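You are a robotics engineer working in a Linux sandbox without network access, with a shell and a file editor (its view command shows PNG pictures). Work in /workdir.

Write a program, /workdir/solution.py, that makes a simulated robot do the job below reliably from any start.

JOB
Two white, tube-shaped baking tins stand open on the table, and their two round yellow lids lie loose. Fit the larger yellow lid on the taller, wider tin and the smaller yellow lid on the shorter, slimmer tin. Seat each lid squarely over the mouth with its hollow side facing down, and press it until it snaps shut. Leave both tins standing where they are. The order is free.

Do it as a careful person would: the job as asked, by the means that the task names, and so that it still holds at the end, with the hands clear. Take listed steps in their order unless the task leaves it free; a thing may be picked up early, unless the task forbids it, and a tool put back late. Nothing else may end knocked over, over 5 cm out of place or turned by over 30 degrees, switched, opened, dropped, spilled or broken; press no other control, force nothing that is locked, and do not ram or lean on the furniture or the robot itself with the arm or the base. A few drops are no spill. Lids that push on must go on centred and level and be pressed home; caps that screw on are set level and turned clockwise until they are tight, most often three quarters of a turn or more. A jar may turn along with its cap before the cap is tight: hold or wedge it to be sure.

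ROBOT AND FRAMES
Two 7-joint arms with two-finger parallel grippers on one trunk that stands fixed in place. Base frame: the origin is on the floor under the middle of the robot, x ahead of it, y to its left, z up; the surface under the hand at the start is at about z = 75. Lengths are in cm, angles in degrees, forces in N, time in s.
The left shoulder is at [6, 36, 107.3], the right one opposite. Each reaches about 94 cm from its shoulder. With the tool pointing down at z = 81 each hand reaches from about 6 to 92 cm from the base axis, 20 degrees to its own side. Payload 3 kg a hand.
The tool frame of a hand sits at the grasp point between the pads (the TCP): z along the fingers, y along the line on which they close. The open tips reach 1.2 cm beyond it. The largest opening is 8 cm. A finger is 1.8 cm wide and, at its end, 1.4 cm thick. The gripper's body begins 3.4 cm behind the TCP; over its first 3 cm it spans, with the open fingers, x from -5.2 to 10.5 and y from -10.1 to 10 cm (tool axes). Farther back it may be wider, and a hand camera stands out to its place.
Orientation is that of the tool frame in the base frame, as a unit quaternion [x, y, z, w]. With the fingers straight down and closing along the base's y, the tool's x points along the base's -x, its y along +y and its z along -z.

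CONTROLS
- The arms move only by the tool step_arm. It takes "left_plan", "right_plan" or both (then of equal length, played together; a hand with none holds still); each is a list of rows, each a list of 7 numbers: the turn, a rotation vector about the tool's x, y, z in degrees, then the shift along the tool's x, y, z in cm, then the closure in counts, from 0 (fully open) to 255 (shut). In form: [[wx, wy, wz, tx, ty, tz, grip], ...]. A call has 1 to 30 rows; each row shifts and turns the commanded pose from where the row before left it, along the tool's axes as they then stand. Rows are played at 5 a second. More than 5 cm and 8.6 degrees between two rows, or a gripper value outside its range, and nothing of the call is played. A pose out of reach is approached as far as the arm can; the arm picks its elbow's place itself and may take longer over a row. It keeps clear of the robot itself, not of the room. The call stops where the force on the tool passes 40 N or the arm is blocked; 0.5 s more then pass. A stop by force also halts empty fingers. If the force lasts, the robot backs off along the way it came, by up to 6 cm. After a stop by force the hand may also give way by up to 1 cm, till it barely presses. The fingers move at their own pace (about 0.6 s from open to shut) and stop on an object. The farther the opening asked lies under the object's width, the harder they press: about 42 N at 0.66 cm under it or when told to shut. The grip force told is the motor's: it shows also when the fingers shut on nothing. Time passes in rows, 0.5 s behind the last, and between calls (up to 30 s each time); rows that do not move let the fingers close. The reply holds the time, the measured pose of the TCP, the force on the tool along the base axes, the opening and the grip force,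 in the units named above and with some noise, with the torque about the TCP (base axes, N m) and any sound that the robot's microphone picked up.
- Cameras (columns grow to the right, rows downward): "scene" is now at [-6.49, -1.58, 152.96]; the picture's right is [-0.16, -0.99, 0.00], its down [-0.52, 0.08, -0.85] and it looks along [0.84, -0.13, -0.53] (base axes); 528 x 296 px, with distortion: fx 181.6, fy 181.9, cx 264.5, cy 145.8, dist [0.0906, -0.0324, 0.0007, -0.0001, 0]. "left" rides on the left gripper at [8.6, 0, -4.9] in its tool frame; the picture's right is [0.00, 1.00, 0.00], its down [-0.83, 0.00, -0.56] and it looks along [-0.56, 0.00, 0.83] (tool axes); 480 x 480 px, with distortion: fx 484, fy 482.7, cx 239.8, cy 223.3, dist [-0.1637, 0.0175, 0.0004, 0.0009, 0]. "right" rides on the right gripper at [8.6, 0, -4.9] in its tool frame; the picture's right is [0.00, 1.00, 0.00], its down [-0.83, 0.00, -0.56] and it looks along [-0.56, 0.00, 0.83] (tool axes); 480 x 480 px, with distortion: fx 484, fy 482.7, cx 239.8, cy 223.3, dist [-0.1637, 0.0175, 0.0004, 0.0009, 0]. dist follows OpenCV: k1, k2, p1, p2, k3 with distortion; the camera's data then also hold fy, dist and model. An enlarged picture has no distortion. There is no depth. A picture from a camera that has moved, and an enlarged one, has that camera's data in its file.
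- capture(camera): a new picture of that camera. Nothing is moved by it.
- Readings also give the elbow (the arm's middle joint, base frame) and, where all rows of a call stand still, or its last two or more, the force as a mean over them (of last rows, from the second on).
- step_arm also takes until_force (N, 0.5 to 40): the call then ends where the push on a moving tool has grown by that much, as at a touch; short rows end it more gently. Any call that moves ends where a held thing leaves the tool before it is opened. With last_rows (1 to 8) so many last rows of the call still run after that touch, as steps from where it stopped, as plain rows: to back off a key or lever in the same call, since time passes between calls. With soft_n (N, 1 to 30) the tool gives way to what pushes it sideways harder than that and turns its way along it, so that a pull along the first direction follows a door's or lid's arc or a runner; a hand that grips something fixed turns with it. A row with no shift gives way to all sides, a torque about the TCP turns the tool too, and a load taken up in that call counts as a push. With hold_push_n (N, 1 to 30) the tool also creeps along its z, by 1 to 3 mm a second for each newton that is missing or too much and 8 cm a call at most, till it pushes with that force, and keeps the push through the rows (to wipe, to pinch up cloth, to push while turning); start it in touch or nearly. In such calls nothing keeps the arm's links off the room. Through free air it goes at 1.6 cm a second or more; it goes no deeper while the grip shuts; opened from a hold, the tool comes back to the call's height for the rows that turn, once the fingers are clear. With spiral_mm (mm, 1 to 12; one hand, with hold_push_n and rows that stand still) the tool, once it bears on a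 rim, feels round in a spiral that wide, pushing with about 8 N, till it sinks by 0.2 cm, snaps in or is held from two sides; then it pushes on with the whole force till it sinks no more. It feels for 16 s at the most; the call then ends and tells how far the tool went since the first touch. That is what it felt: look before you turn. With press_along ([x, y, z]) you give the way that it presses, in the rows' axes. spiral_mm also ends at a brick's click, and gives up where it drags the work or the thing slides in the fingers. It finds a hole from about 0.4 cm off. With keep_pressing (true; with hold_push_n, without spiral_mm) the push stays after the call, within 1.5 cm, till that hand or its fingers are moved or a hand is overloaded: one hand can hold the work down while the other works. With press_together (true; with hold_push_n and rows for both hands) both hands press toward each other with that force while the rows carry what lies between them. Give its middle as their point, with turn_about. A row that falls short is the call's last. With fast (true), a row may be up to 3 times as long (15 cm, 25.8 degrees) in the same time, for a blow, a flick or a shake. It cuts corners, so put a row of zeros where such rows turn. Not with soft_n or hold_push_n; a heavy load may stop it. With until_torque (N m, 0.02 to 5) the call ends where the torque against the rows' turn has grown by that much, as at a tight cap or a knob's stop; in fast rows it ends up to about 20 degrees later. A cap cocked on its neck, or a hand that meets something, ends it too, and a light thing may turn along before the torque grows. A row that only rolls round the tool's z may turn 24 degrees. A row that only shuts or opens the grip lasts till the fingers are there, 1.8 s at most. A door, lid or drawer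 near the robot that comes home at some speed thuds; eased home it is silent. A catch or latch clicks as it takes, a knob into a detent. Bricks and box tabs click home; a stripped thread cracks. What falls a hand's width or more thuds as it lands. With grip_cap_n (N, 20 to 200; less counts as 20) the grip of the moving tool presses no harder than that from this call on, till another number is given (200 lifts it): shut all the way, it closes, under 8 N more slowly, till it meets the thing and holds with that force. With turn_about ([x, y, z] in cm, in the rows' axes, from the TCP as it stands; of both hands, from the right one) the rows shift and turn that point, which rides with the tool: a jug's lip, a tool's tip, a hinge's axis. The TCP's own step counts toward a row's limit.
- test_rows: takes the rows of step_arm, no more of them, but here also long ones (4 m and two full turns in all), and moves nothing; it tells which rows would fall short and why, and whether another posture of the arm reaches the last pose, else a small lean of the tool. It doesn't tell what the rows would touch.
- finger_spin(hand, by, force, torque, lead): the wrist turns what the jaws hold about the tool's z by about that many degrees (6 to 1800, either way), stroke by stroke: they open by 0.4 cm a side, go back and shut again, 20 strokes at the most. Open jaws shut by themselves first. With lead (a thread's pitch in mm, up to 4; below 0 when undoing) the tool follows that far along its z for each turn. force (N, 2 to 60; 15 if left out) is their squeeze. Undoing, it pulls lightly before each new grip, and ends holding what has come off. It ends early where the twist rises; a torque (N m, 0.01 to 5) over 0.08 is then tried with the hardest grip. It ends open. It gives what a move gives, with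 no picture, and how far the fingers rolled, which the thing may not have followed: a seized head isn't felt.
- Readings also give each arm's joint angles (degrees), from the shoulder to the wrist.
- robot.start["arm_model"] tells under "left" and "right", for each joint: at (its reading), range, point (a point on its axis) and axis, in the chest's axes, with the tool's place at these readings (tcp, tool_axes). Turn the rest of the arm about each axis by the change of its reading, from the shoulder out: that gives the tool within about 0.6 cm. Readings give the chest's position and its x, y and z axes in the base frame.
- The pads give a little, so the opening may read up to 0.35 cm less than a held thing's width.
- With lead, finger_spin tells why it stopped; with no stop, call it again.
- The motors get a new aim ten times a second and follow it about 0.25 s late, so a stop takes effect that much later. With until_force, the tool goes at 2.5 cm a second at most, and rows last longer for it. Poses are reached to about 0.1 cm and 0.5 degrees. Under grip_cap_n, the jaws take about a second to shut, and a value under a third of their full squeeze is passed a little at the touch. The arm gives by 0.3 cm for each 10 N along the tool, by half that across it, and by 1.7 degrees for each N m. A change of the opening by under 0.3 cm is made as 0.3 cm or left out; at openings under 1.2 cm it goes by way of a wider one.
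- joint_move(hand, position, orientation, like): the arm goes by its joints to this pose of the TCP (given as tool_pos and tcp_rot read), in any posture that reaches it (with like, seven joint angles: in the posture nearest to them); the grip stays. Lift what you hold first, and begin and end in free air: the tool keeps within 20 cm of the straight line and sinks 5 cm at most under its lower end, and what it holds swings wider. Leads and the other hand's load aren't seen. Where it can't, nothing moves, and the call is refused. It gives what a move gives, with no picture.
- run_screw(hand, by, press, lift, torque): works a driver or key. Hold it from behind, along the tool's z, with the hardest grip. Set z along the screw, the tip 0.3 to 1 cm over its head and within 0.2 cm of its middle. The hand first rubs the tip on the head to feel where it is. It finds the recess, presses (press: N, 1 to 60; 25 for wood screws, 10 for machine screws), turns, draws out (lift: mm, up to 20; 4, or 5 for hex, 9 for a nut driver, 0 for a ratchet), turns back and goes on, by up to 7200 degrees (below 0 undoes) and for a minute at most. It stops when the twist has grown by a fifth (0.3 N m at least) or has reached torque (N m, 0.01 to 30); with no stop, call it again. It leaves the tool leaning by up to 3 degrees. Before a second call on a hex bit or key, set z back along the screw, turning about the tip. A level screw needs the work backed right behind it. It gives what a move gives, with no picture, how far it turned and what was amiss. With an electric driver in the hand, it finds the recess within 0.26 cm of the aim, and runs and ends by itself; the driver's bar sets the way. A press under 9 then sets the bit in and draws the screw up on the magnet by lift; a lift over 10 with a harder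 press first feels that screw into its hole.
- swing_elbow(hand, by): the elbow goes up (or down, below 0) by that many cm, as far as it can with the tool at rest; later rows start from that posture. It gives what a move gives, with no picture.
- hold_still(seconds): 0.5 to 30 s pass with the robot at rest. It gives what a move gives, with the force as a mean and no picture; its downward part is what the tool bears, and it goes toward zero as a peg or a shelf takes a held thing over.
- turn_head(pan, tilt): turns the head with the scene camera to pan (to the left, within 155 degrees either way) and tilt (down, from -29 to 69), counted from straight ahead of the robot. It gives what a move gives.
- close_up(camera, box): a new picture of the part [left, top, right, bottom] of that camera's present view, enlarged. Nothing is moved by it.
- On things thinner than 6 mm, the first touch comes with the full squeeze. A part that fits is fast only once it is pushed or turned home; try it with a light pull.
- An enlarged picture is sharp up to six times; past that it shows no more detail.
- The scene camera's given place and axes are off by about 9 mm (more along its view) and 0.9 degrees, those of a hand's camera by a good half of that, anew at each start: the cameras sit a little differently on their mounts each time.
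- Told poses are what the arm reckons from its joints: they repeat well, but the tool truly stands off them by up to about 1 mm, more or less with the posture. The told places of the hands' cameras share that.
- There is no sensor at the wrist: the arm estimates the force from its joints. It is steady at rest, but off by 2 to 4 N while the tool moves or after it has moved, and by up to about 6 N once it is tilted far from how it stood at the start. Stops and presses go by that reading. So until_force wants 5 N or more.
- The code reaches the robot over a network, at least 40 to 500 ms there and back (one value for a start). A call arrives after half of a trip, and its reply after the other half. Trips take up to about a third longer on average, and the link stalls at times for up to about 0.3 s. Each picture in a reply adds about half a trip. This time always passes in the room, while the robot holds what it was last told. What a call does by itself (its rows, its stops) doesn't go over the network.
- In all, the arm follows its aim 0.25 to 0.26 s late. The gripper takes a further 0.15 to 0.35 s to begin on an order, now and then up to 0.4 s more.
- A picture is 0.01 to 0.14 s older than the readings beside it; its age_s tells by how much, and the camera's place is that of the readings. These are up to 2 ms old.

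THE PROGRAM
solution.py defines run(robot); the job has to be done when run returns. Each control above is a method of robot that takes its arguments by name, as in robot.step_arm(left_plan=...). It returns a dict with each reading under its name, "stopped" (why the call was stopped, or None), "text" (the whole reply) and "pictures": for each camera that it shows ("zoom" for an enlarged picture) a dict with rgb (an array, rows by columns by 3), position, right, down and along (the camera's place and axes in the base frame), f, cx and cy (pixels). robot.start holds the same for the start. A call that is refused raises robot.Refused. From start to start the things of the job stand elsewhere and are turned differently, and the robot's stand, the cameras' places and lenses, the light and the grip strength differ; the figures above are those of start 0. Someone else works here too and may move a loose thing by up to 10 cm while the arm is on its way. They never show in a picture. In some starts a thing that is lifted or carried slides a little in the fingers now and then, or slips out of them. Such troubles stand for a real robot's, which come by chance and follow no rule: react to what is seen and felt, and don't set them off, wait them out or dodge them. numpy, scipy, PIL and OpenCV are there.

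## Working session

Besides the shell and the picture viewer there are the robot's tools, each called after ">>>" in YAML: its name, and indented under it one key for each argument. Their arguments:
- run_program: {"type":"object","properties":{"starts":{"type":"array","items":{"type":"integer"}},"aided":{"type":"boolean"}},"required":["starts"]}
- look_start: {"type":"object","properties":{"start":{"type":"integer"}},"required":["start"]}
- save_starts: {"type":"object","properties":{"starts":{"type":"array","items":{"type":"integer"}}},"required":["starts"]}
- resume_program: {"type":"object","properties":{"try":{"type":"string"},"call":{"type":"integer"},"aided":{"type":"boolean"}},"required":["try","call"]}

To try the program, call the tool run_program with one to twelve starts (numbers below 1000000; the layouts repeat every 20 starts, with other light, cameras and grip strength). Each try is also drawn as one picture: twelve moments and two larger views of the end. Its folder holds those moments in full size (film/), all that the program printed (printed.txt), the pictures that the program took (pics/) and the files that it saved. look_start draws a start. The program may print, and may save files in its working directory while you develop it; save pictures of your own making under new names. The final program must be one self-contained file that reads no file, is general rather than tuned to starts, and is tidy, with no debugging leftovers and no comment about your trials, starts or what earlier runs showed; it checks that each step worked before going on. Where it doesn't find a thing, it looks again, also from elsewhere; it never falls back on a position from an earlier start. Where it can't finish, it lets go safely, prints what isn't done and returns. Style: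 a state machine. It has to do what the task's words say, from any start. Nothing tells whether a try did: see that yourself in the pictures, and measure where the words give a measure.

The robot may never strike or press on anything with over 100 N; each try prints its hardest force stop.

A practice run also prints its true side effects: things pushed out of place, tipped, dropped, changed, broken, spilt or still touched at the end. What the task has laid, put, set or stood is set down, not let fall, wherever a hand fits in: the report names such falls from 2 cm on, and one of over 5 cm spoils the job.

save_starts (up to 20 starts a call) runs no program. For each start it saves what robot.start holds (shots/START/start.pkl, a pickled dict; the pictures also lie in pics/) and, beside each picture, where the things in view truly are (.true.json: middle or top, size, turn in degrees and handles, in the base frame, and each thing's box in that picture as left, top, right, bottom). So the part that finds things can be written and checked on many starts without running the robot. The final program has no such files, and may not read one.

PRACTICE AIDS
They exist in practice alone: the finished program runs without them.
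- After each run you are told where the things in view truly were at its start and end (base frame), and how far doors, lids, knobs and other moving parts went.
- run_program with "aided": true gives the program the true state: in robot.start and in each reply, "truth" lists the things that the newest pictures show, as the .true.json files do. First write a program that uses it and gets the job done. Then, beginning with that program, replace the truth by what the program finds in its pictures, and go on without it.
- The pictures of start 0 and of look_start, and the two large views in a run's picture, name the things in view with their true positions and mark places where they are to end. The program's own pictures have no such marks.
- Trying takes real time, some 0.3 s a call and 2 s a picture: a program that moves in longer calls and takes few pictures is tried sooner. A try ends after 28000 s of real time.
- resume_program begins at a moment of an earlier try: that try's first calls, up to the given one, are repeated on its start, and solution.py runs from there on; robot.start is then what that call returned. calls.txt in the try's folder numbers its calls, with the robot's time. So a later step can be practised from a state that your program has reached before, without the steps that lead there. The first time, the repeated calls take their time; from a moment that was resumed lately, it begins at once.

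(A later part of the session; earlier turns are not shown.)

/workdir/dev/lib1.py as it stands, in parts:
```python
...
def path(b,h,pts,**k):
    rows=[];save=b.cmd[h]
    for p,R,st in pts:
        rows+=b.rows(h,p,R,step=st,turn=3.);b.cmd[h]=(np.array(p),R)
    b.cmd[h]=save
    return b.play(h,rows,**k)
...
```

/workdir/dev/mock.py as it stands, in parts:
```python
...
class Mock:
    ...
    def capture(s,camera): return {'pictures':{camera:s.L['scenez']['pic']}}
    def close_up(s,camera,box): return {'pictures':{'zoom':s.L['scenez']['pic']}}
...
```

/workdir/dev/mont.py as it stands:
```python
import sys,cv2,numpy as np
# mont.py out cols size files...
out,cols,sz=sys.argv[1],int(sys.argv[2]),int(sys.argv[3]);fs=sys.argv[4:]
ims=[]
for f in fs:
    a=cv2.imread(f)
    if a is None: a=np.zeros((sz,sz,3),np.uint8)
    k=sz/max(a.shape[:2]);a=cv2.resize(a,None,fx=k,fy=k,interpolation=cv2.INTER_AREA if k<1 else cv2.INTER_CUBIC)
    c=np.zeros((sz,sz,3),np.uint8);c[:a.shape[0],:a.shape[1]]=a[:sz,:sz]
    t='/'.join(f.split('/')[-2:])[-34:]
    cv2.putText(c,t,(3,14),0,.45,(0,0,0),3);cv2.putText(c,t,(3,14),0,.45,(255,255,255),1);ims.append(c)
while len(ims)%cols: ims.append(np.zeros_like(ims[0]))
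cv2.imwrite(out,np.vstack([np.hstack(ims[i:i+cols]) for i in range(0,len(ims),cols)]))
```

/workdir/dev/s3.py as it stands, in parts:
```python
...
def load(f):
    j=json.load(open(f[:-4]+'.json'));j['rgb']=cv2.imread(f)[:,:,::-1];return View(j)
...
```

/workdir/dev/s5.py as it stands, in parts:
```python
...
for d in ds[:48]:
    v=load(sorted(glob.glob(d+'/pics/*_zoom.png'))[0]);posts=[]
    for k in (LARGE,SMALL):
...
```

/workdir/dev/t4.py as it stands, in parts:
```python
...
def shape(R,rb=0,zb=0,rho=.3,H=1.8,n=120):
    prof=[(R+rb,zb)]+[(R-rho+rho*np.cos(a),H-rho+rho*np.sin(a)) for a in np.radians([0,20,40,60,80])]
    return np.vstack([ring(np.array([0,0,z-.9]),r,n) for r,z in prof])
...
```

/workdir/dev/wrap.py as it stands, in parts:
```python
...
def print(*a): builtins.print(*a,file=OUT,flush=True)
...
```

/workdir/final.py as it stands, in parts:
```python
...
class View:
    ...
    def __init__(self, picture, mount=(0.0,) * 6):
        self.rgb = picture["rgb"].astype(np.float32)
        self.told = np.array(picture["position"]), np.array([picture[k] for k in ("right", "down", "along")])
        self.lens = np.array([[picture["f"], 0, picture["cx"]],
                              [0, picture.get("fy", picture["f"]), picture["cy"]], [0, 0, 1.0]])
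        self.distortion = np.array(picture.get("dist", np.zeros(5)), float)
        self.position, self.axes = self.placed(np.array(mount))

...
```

```bash
cd /workdir && cat > dev/ends.py <<'EOF'
"""Montage of the last close-up of each lid in each try of a run."""
import sys, glob, json, os
import numpy as np, cv2
run, out = sys.argv[1], sys.argv[2]
tiles = []
for d in sorted(glob.glob(f"runs/{run}_start*")):
    zooms = sorted(glob.glob(d + "/pics/*_zoom.png"))
    head = [json.load(open(z[:-3] + "json"))["position"][2] > 140 for z in zooms]
    # groups of hand close-ups between head views; keep the last of groups that end on a lid on a tin
    lasts = [z for i, z in enumerate(zooms) if not head[i] and (i + 1 == len(zooms) or head[i + 1])]
    keep = []
    for z in lasts:
        im = cv2.imread(z)
        h, w = im.shape[:2]
        b, g, r = im[h//3:2*h//3, w//3:2*w//3].reshape(-1, 3).astype(float).T
        if np.mean(((g - b) / (g + b + 30) > 0.3) | (g > 240)) > 0.4:
            keep.append(z)
    for z in keep[-2:]:
        im = cv2.resize(cv2.imread(z), (250, 250), interpolation=cv2.INTER_AREA)
        cv2.putText(im, d.split("start")[1] + " " + os.path.basename(z)[:3], (4, 18), 0, 0.6, (0, 0, 255), 2)
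        tiles.append(im)
while len(tiles) % 6: tiles.append(np.zeros((250, 250, 3), np.uint8))
cv2.imwrite(out, np.vstack([np.hstack(tiles[i:i + 6]) for i in range(0, len(tiles), 6)]))
EOF
python3 dev/ends.py 085 /tmp/ends085.png
```

```text
(no output)
```

View /tmp/ends085.png

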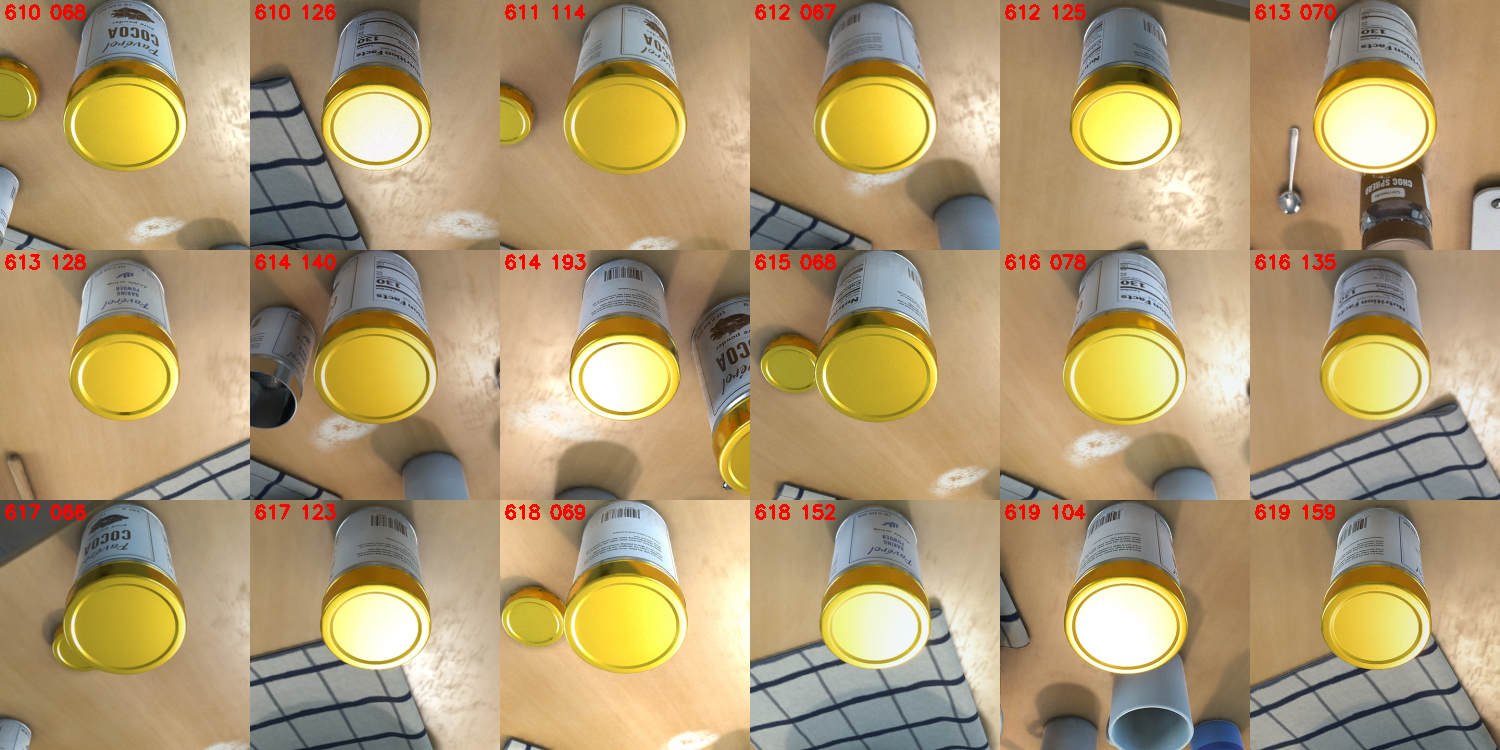

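```bash
cd /workdir && python3 dev/mont.py /tmp/m.png 2 400 $(ls runs/085_start611/pics/*_zoom.png | tail -1) $(ls runs/085_start615/pics/*_zoom.png | tail -1)
```

```text
(no output)
```

View /tmp/m.png

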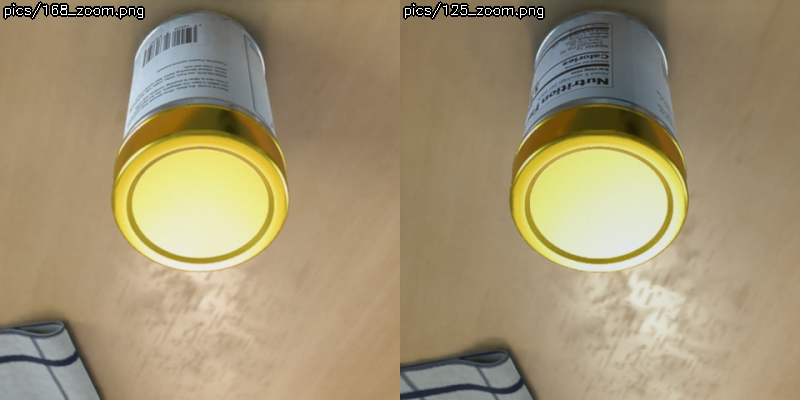

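>>> run_program:
  starts: [620,621,622,623,624,625,626,627,628,629]

```text
start 620: the program ran to its end; ended at 362 s after 218 calls; force stops 0; side effects: none; picture: runs/086_start620/film.png
truly, at the start (base frame, cm): cocoa tin middle [78.7, -5.6, 81.3], turned 48.0 degrees; empty baking powder tin middle [68.4, -22.2, 80.0], turned -119.0 degrees; lid middle [65.0, 16.0, 75.9], turned -90.0 degrees; lid middle [87.0, 27.0, 85.3], turned -80.0 degrees; choc spread jar middle [87.0, 27.0, 80.5], turned -80.0 degrees; teaspoon middle [85.0, 15.0, 75.7], turned -15.0 degrees; lid middle [63.0, -12.0, 75.9], turned -90.0 degrees
truly, at the end (base frame, cm): cocoa tin middle [78.8, -5.6, 81.3], turned 48.0 degrees; empty baking powder tin middle [68.4, -22.2, 80.0], turned -118.0 degrees; lid middle [68.4, -22.2, 84.5], turned -67.0 degrees
truly, parts that move: kitchen scale tare button slides from 0 (shut) to 2 (open) mm: -0 at the start, -0 to -0 on the way, -0 at the end
CARRY: stopped in row 5 (right hand): the held thing left the tool; the commanded pose is now the measured one
CARRY: stopped in row 4 (right hand): the held thing left the tool; the commanded pose is now the measured one
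CARRY: stopped in row 7 (right hand): the held thing left the tool; the commanded pose is now the measured one
The large lid is pressed home.
The small lid is pressed home.

start 621: the program ran to its end; ended at 280 s after 196 calls; force stops 0; side effects: none; picture: runs/086_start621/film.png
truly, at the start (base frame, cm): cocoa tin middle [57.8, 6.9, 81.3], turned 173.0 degrees; empty baking powder tin middle [54.6, -26.5, 80.0], turned 155.0 degrees; lid middle [82.0, 32.0, 85.3], turned -80.0 degrees; lid middle [60.0, 21.0, 75.9], turned -90.0 degrees; lid middle [58.0, -7.0, 75.9], turned -90.0 degrees; choc spread jar middle [82.0, 32.0, 80.5], turned -80.0 degrees; teaspoon middle [80.0, 20.0, 75.7], turned -15.0 degrees; kitchen scale tare button middle [85.8, 44.9, 76.9], slid to -0.0 (shut 0.0, open 0.2); mug middle [98.9, 6.3, 79.8], turned -20.0 degrees
truly, at the end (base frame, cm): cocoa tin middle [57.9, 6.9, 81.3], turned 172.0 degrees; empty baking powder tin middle [54.6, -26.5, 80.0], turned 155.0 degrees
truly, parts that move: kitchen scale tare button slides from 0 (shut) to 2 (open) mm: -0 at the start, -0 to -0 on the way, -0 at the end; dial turns from 0 (shut) to 355 (open) degrees: 0 at the start, 0 to 0 on the way, 0 at the end
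CARRY: stopped in row 11 (right hand): the held thing left the tool; the commanded pose is now the measured one
STAND_UP: stopped in row 1 (right hand): the held thing left the tool; the commanded pose is now the measured one
Giving up on the small lid.
The large lid is pressed home.
The small lid is NOT fitted.

start 622: the program ran to its end; ended at 162 s after 106 calls; force stops 0; side effects: none; picture: runs/086_start622/film.png
truly, at the start (base frame, cm): cocoa tin middle [64.1, 14.0, 81.3], turned 89.0 degrees; empty baking powder tin middle [64.3, -24.7, 80.0], turned 15.0 degrees; lid middle [68.0, -2.0, 75.9], turned -90.0 degrees; lid middle [70.0, 26.0, 75.9], turned -90.0 degrees; lid middle [92.0, 37.0, 85.3], turned -80.0 degrees
truly, at the end (base frame, cm): cocoa tin middle [64.2, 13.9, 81.3], turned 90.0 degrees; empty baking powder tin middle [64.3, -24.7, 80.0], turned 15.0 degrees; lid middle [64.3, -24.7, 84.5], turned -108.0 degrees
The large lid is pressed home.
The small lid is pressed home.

start 623: the program ran to its end; ended at 161 s after 106 calls; force stops 0; side effects: none; picture: runs/086_start623/film.png
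truly, at the start (base frame, cm): cocoa tin middle [80.3, -5.7, 81.3], turned -34.0 degrees; empty baking powder tin middle [72.9, -43.1, 80.0], turned 49.0 degrees; lid middle [63.0, -12.0, 75.9], turned -90.0 degrees
truly, at the end (base frame, cm): cocoa tin middle [80.3, -5.6, 81.3], turned -34.0 degrees; empty baking powder tin middle [72.9, -43.1, 80.0], turned 49.0 degrees; lid middle [72.9, -43.1, 84.5], turned -118.0 degrees
truly, parts that move: kitchen scale tare button slides from 0 (shut) to 2 (open) mm: -0 at the start, -0 to -0 on the way, -0 at the end
The large lid is pressed home.
The small lid is pressed home.

start 624: the program ran to its end; ended at 160 s after 104 calls; force stops 0; side effects: none; picture: runs/086_start624/film.png
truly, at the start (base frame, cm): cocoa tin middle [66.8, 7.4, 81.3], turned 175.0 degrees; empty baking powder tin middle [48.5, -32.8, 80.0], turned -32.0 degrees; lid middle [67.0, 42.0, 85.3], turned -80.0 degrees; lid middle [45.0, 31.0, 75.9], turned -90.0 degrees; teaspoon middle [65.0, 30.0, 75.7], turned -15.0 degrees; choc spread jar middle [67.0, 42.0, 80.5], turned -80.0 degrees; lid middle [43.0, 3.0, 75.9], turned -90.0 degrees; mug middle [83.9, 16.3, 79.8], turned -20.0 degrees; salt drum lid middle [91.5, 30.5, 92.8], turned -65.0 degrees; checked tea towel middle [77.9, -15.7, 75.2], its own corners [[72.0, -34.5, 75.1], [71.9, -34.4, 75.3], [97.4, -18.5, 75.3], [97.5, -18.6, 75.1]], 51% lying open
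truly, at the end (base frame, cm): cocoa tin middle [66.8, 7.3, 81.3], turned 177.0 degrees; empty baking powder tin middle [48.5, -32.8, 80.0], turned -32.0 degrees; lid middle [48.5, -32.8, 84.5], turned -133.0 degrees; lid middle [67.0, 42.0, 85.3], turned -80.0 degrees; choc spread jar middle [67.0, 42.0, 80.5], turned -80.0 degrees; dial middle [65.0, 79.5, 79.8], turned to 0.0 degrees (shut 0.0, open 355.0)
truly, parts that move: dial turns from 0 (shut) to 355 (open) degrees: 0 at the start, 0 to 0 on the way, 0 at the end; kitchen scale tare button slides from 0 (shut) to 2 (open) mm: -0 at the start, -0 to -0 on the way, -0 at the end
The large lid is pressed home.
The small lid is pressed home.

start 625: the program ran to its end; ended at 150 s after 104 calls; force stops 0; side effects: none; picture: runs/086_start625/film.png
truly, at the start (base frame, cm): cocoa tin middle [88.0, 11.2, 81.3], turned -149.0 degrees; empty baking powder tin middle [63.4, -22.9, 80.0], turned 39.0 degrees; lid middle [65.0, 26.0, 75.9], turned -90.0 degrees; lid middle [87.0, 37.0, 85.3], turned -80.0 degrees; lid middle [63.0, -2.0, 75.9], turned -90.0 degrees; choc spread jar middle [87.0, 37.0, 80.5], turned -80.0 degrees; teaspoon middle [85.0, 25.0, 75.7], turned -15.0 degrees
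truly, at the end (base frame, cm): cocoa tin middle [88.0, 11.1, 81.3], turned -148.0 degrees; empty baking powder tin middle [63.4, -22.9, 80.0], turned 39.0 degrees; lid middle [63.4, -22.9, 84.5], turned -107.0 degrees
The large lid is pressed home.
The small lid is pressed home.

start 626: the program ran to its end; ended at 167 s after 125 calls; force stops 0; side effects: none; picture: runs/086_start626/film.png
truly, at the start (base frame, cm): cocoa tin middle [86.7, 5.7, 81.3], turned 149.0 degrees; empty baking powder tin middle [66.6, -21.2, 80.0], turned 109.0 degrees; lid middle [65.0, 21.0, 75.9], turned -90.0 degrees; lid middle [63.0, -7.0, 75.9], turned -90.0 degrees; lid middle [87.0, 32.0, 85.3], turned -80.0 degrees
truly, at the end (base frame, cm): cocoa tin middle [87.0, 5.5, 81.3], turned 148.0 degrees; empty baking powder tin middle [66.6, -21.2, 80.0], turned 108.0 degrees; lid middle [66.6, -21.2, 84.5], turned -103.0 degrees
The large lid is pressed home.
The small lid is pressed home.

start 627: the program ran to its end; ended at 184 s after 106 calls; force stops 0; side effects: none; picture: runs/086_start627/film.png
truly, at the start (base frame, cm): cocoa tin middle [66.5, -0.5, 81.3], turned 99.0 degrees; empty baking powder tin middle [65.1, -35.7, 80.0], turned 103.0 degrees; lid middle [65.0, 16.0, 75.9], turned -90.0 degrees; lid middle [87.0, 27.0, 85.3], turned -80.0 degrees; choc spread jar middle [87.0, 27.0, 80.5], turned -80.0 degrees; teaspoon middle [85.0, 15.0, 75.7], turned -15.0 degrees; lid middle [63.0, -12.0, 75.9], turned -90.0 degrees; kitchen scale tare button middle [90.8, 39.9, 76.9], slid to -0.0 (shut 0.0, open 0.2)
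truly, at the end (base frame, cm): cocoa tin middle [66.5, -0.6, 81.3], turned 99.0 degrees; empty baking powder tin middle [65.1, -35.7, 80.0], turned 103.0 degrees; lid middle [65.1, -35.7, 84.5], turned -132.0 degrees
truly, parts that move: kitchen scale tare button slides from 0 (shut) to 2 (open) mm: -0 at the start, -0 to -0 on the way, -0 at the end
The large lid is pressed home.
The small lid is pressed home.

start 628: the program ran to its end; ended at 162 s after 109 calls; force stops 0; side effects: none; picture: runs/086_start628/film.png
truly, at the start (base frame, cm): cocoa tin middle [63.9, -2.2, 81.3], turned 164.0 degrees; empty baking powder tin middle [61.9, -28.3, 80.0], turned -59.0 degrees; lid middle [65.0, 16.0, 75.9], turned -90.0 degrees; lid middle [87.0, 27.0, 85.3], turned -80.0 degrees; choc spread jar middle [87.0, 27.0, 80.5], turned -80.0 degrees; lid middle [63.0, -12.0, 75.9], turned -90.0 degrees; teaspoon middle [85.0, 15.0, 75.7], turned -15.0 degrees
truly, at the end (base frame, cm): cocoa tin middle [64.0, -2.3, 81.3], turned 164.0 degrees; empty baking powder tin middle [61.9, -28.3, 80.0], turned -60.0 degrees; lid middle [61.9, -28.3, 84.5], turned -154.0 degrees
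The large lid is pressed home.
The small lid is pressed home.

start 629: the program ran to its end; ended at 139 s after 106 calls; force stops 0; side effects: none; picture: runs/086_start629/film.png
truly, at the start (base frame, cm): cocoa tin middle [82.9, 1.6, 81.3], turned -25.0 degrees; empty baking powder tin middle [56.5, -30.5, 80.0], turned -105.0 degrees; lid middle [65.0, 21.0, 75.9], turned -90.0 degrees; lid middle [87.0, 32.0, 85.3], turned -80.0 degrees; choc spread jar middle [87.0, 32.0, 80.5], turned -80.0 degrees; lid middle [63.0, -7.0, 75.9], turned -90.0 degrees; teaspoon middle [85.0, 20.0, 75.7], turned -15.0 degrees
truly, at the end (base frame, cm): cocoa tin middle [82.9, 1.6, 81.3], turned -25.0 degrees; empty baking powder tin middle [56.5, -30.5, 80.0], turned -105.0 degrees; lid middle [56.5, -30.5, 84.5], turned -112.0 degrees
The large lid is pressed home.
The small lid is pressed home.
```

```bash
cd /workdir && sed -n '85,200p' runs/086_start621/calls.txt | awk '{printf "%s %s %s | ", $1,$2,$4} END{print ""}'; ls runs/086_start621/pics/*.png | sed 's/.*\///' | tr '\n' ' '
```

```text
85 113.6 step_arm | 86 114.6 step_arm | 87 115.8 step_arm | 88 117.0 step_arm | 89 119.4 step_arm | 90 120.5 turn_head | 91 120.6 capture | 92 120.8 close_up | 93 124.4 step_arm | 94 124.5 capture | 95 125.0 test_rows | 96 127.0 step_arm | 97 133.1 step_arm | 98 133.2 capture | 99 135.1 step_arm | 100 137.9 step_arm | 101 138.7 step_arm | 102 138.8 test_rows | 103 141.9 step_arm | 104 148.9 step_arm | 105 150.9 step_arm | 106 152.4 step_arm | 107 153.4 step_arm | 108 155.4 step_arm | 109 155.7 test_rows | 110 161.7 step_arm | 111 162.1 step_arm | 112 163.1 step_arm | 113 164.5 step_arm | 114 165.7 step_arm | 115 170.7 step_arm | 116 171.8 turn_head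 | 117 171.9 capture | 118 172.1 close_up | 119 174.7 step_arm | 120 174.8 capture | 121 175.9 step_arm | 122 176.1 capture | 123 178.0 step_arm | 124 178.1 capture | 125 180.9 step_arm | 126 181.0 capture | 127 183.5 step_arm | 128 183.6 capture | 129 185.6 step_arm | 130 189.3 step_arm | 131 189.4 capture | 132 191.9 step_arm | 133 192.0 capture | 134 195.4 step_arm | 135 198.0 step_arm | 136 198.1 capture | 137 200.0 step_arm | 138 200.1 capture | 139 202.9 step_arm | 140 207.1 step_arm | 141 207.2 capture | 142 210.8 step_arm | 143 210.9 capture | 144 213.4 step_arm | 145 213.5 capture | 146 215.2 step_arm | 147 215.3 capture | 148 218.4 step_arm | 149 218.5 capture | 150 220.4 step_arm | 151 220.5 capture | 152 222.9 step_arm | 153 223.0 capture | 154 226.1 step_arm | 155 227.2 turn_head | 156 227.3 capture | 157 227.4 close_up | 158 230.8 step_arm | 159 230.9 capture | 160 232.9 step_arm | 161 232.9 capture | 162 234.6 step_arm | 163 234.7 capture | 164 236.8 step_arm | 165 236.9 capture | 166 239.3 step_arm | 167 239.4 capture | 168 241.5 step_arm | 169 245.3 step_arm | 170 245.4 capture | 171 247.9 step_arm | 172 248.0 capture | 173 251.1 step_arm | 174 253.7 step_arm | 175 253.8 capture | 176 255.7 step_arm | 177 255.8 capture | 178 258.0 step_arm | 179 261.4 step_arm | 180 261.5 capture | 181 264.4 step_arm | 182 264.5 capture | 183 266.2 step_arm | 184 266.3 capture | 185 268.0 step_arm | 186 268.1 capture | 187 271.7 step_arm | 188 271.8 capture | 189 273.6 step_arm | 190 273.7 capture | 191 276.1 step_arm | 192 276.2 capture | 193 278.6 step_arm | 194 279.8 turn_head | 195 279.8 capture | 196 280.0 close_up | 
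000_left.png 000_right.png 000_scene.png 005_scene.png 006_zoom.png 008_left.png 011_left.png 012_zoom.png 014_left.png 015_zoom.png 018_left.png 019_zoom.png 021_left.png 026_left.png 035_left.png 037_left.png 039_left.png 047_left.png 053_left.png 055_left.png 056_zoom.png 065_left.png 066_zoom.png 070_scene.png 071_zoom.png 073_right.png 076_right.png 077_zoom.png 079_right.png 080_zoom.png 083_right.png 084_zoom.png 086_right.png 091_right.png 109_scene.png 110_zoom.png 112_right.png 117_right.png 140_scene.png 141_zoom.png 143_right.png 145_right.png 147_right.png 149_right.png 152_right.png 155_left.png 158_left.png 161_right.png 163_right.png 167_left.png 169_left.png 171_left.png 174_left.png 176_left.png 178_left.png 180_left.png 184_scene.png 185_zoom.png 187_right.png 189_right.png 191_right.png 193_right.png 196_right.png 199_left.png 201_left.png 205_right.png 207_right.png 210_left.png 212_left.png 214_left.png 217_left.png 219_left.png 221_left.png 223_left.png 226_scene.png 227_zoom.png 
```

View /workdir/runs/086_start621/film.png

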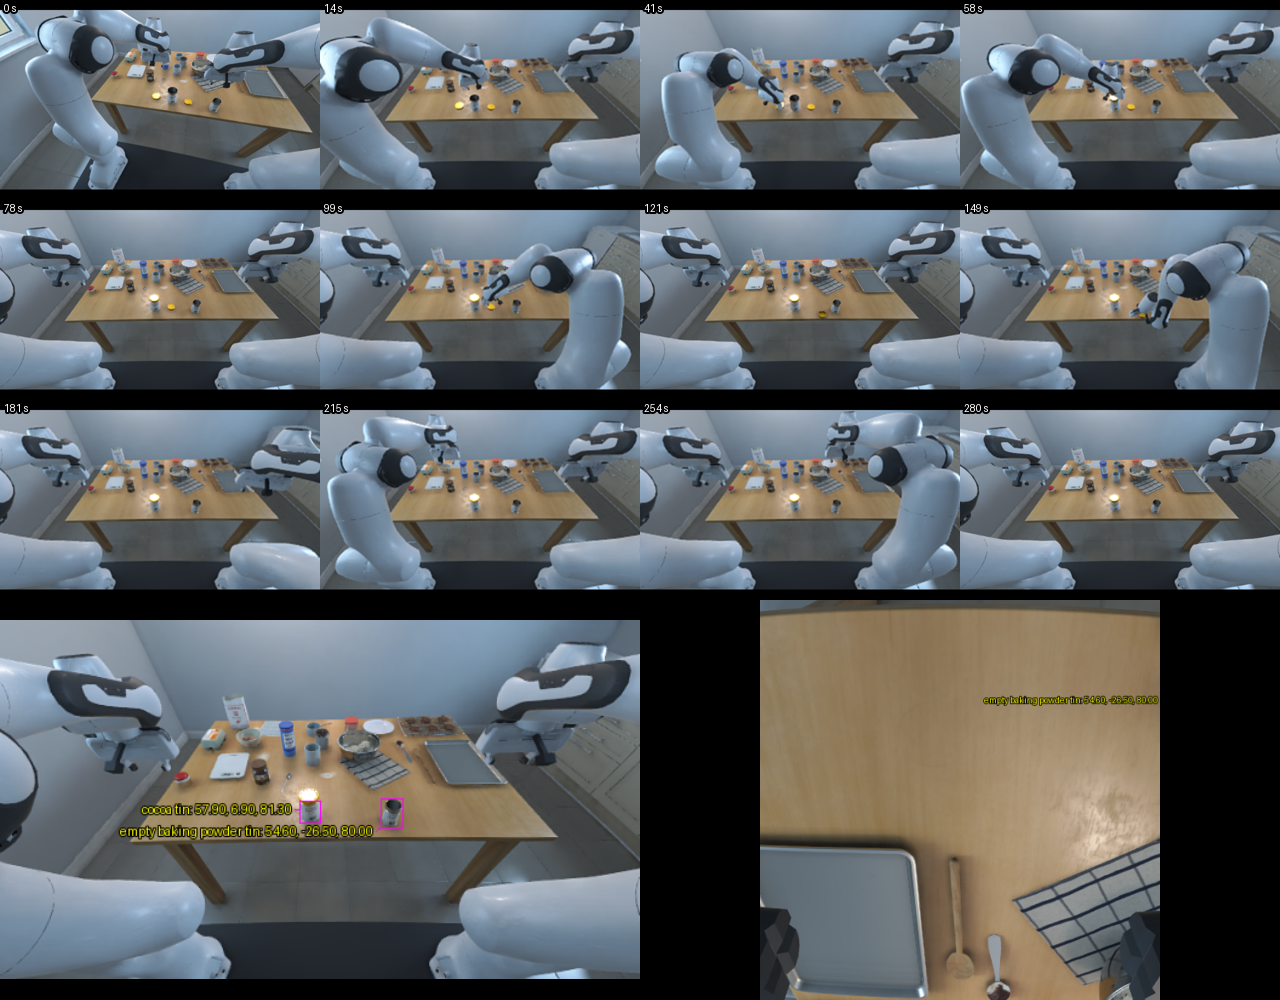

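```bash
cd /workdir/runs/086_start621/pics && python3 /workdir/dev/mont.py /tmp/m.png 2 700 110_zoom.png 141_zoom.png 112_right.png 140_scene.png
```

```text
(no output)
```

View /tmp/m.png

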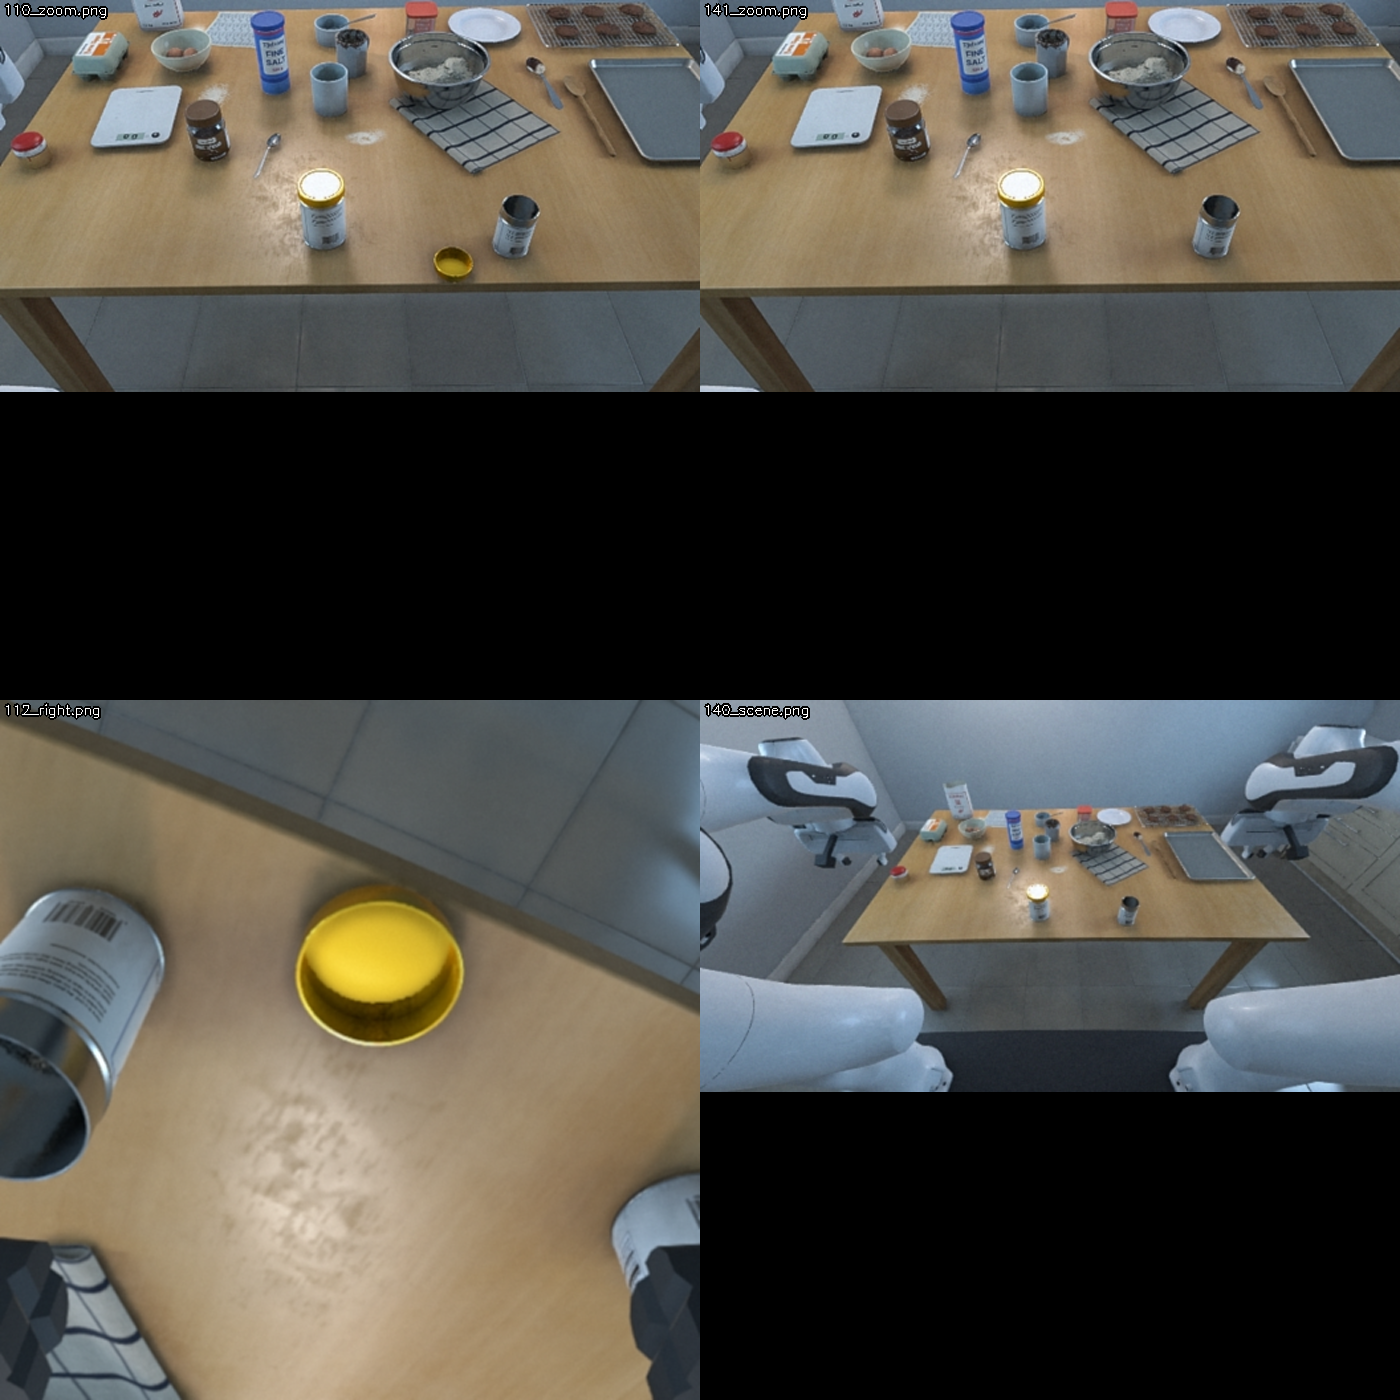

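```bash
cd /workdir/runs/086_start621/pics && python3 /workdir/dev/mont.py /tmp/m.png 4 360 143_right.png 145_right.png 147_right.png 149_right.png 152_right.png 155_left.png 158_left.png 161_right.png 163_right.png 167_left.png 169_left.png 171_left.png 174_left.png 176_left.png 178_left.png 180_left.png
```

```text
(no output)
```

View /tmp/m.png

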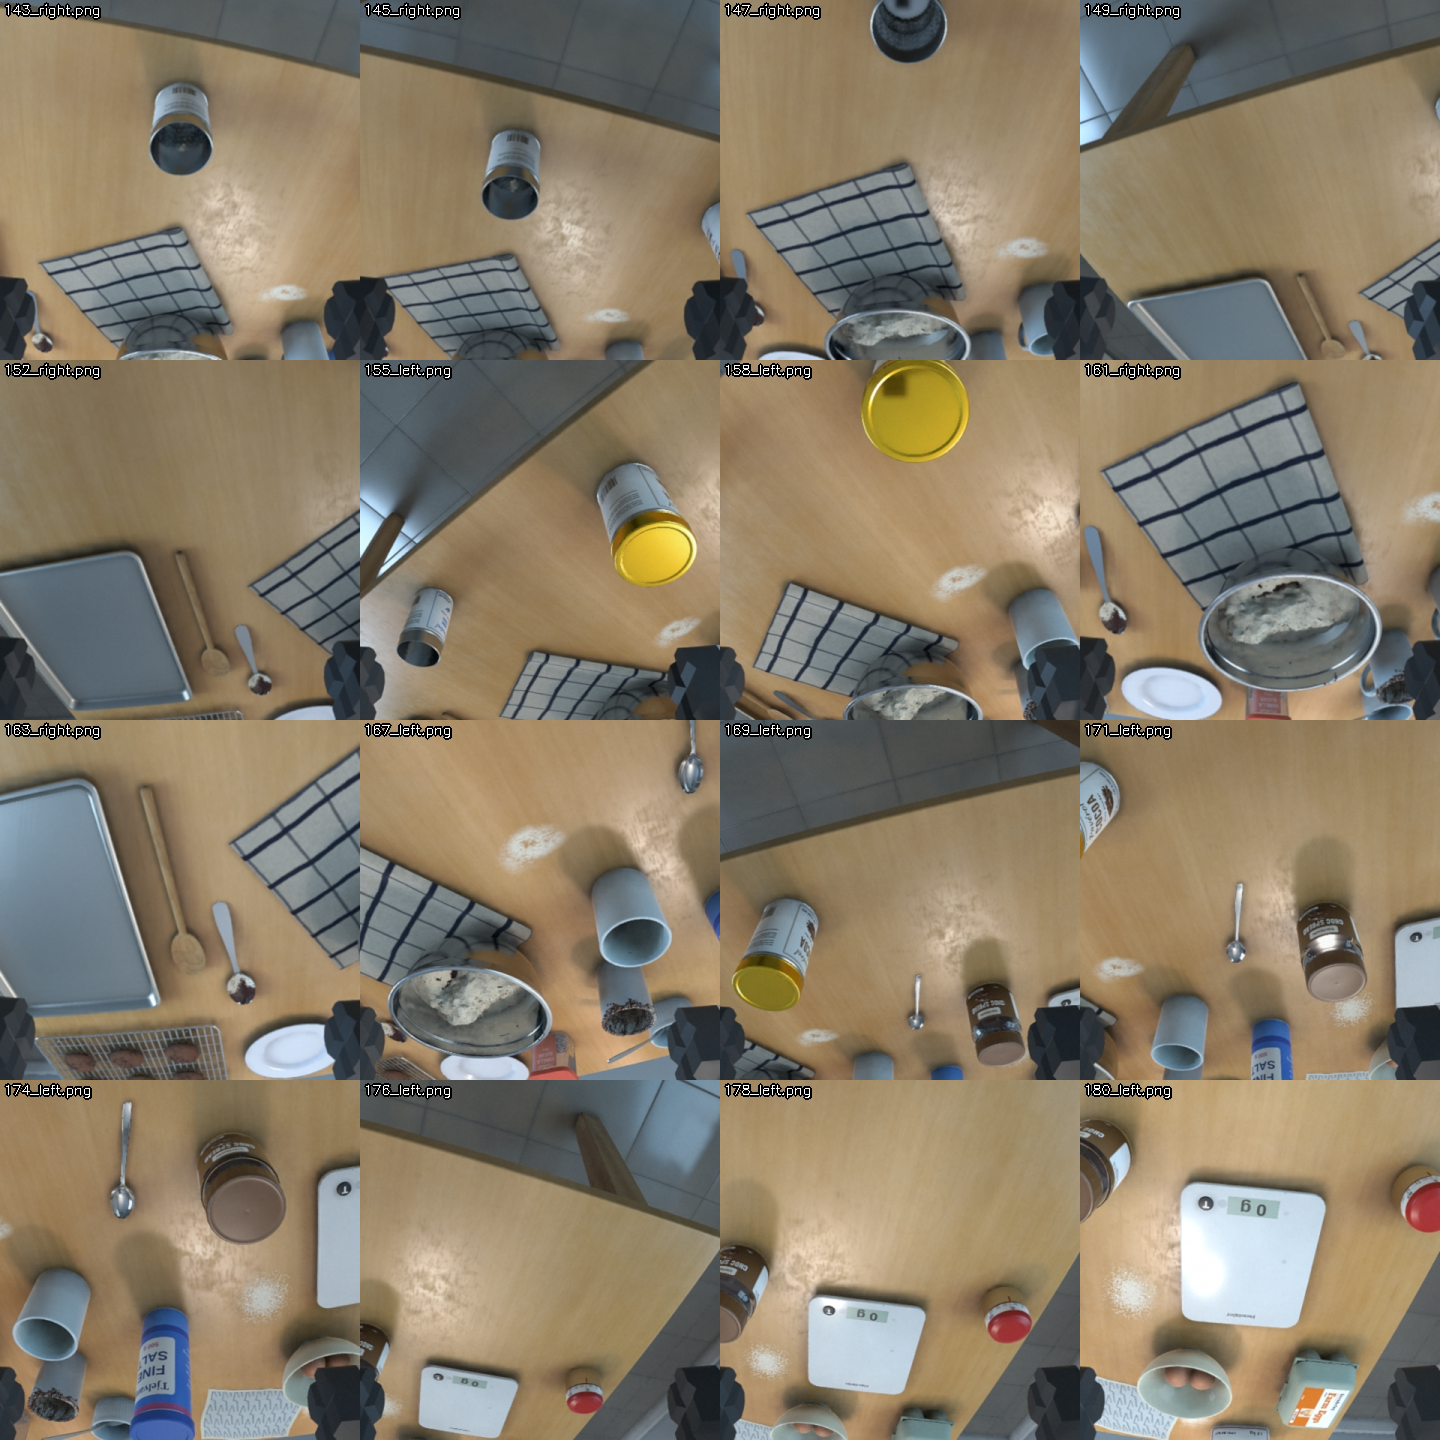

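```bash
cd /workdir && cp solution.py dev/final_086.py && rm -rf src_086 && cp -r src src_086 && python3 dev/ends.py 086 /tmp/ends086.png && cat > solution.py <<'EOF'
def run(robot):
    print({k: v for k, v in robot.start.items() if k.startswith("right_") and "elbow" not in k})
    print(robot.start["text"][-600:])
    robot.capture(camera="right")
    robot.capture(camera="scene")
    r = robot.close_up(camera="scene", box=[200, 70, 400, 182])
    r = robot.hold_still(seconds=1.0)
    print(r["right_width"], r["right_grip_force"])
    robot.capture(camera="right")
EOF
```

```text
(no output)
```

>>> resume_program:
  try: "086_start621"
  call: 110

```text
start 621: the program ran to its end; ended at 164 s after 5 calls; force stops 0; side effects: none; picture: runs/087_start621/film.png
truly, at the start (base frame, cm): cocoa tin middle [57.8, 6.9, 81.3], turned 173.0 degrees; empty baking powder tin middle [54.6, -26.5, 80.0], turned 155.0 degrees; lid middle [82.0, 32.0, 85.3], turned -80.0 degrees; lid middle [60.0, 21.0, 75.9], turned -90.0 degrees; lid middle [58.0, -7.0, 75.9], turned -90.0 degrees; choc spread jar middle [82.0, 32.0, 80.5], turned -80.0 degrees; teaspoon middle [80.0, 20.0, 75.7], turned -15.0 degrees; kitchen scale tare button middle [85.8, 44.9, 76.9], slid to -0.0 (shut 0.0, open 0.2); mug middle [98.9, 6.3, 79.8], turned -20.0 degrees
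truly, at the end (base frame, cm): cocoa tin middle [57.9, 6.9, 81.3], turned 172.0 degrees; empty baking powder tin middle [54.6, -26.5, 80.0], turned 155.0 degrees; lid middle [57.9, 6.9, 87.0], turned -75.0 degrees; checked tea towel middle [92.9, -25.7, 75.2], its own corners [[87.0, -44.5, 75.1], [86.9, -44.4, 75.3], [112.4, -28.5, 75.3], [112.4, -28.6, 75.1]], 51% lying open
truly, parts that move: kitchen scale tare button slides from 0 (shut) to 2 (open) mm: -0 at the start, -0 to -0 on the way, -0 at the end
{'right_tool_pos': [59.3, -14.78, 96.05], 'right_tcp_rot': [0.797, -0.233, 0.535, 0.155], 'right_force': [-0.1, 2.6, -2.1], 'right_wrist_torque': [-0.18, -0.15, -0.15], 'right_width': 0.0, 'right_grip_force': 21.6, 'right_joint angles': [34.8, 12.7, 0.2, 131.1, -94.2, 59.0, -39.4]}
joint angles: [-8.5, -18.8, -11.6, 134.3, -4.1, 64.1, -17.4]
left_elbow: [3.31, 37.31, 139.79]
right_tool_pos: [59.3, -14.78, 96.05]
right_tcp_rot: [0.797, -0.233, 0.535, 0.155]
right_force: [-0.1, 2.6, -2.1]
right_wrist_torque: [-0.18, -0.15, -0.15]
right_width: 0.0
right_grip_force: 21.6
right_joint angles: [34.8, 12.7, 0.2, 131.1, -94.2, 59.0, -39.4]
right_elbow: [18.32, -27.4, 136.28]
right joints allow a turn about the tool's z of: [150.0, -160.0]
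chest position: [-0.03, -0.01, 107.3]
chest axes: [[1.0, 0.0, 0.0001], [0.0, 1.0, 0.0001], [-0.0001, -0.0001, 1.0]]
head pan, tilt: [0.1, 45.1]
0.0 25.5
```

```bash
cd /workdir && cp dev/final_086.py solution.py && ls runs | tail -2 && ls runs/087*/pics
```

```text
086_start629
087_start621
135_right.json
135_right.png
136_scene.json
136_scene.png
137_zoom.json
137_zoom.png
139_right.json
139_right.png
```

```bash
cd /workdir/runs/087_start621/pics && python3 /workdir/dev/mont.py /tmp/m.png 2 600 135_right.png 139_right.png 137_zoom.png 136_scene.png; cmp /workdir/solution.py /workdir/dev/final_086.py && echo restored
```

```text
restored
```

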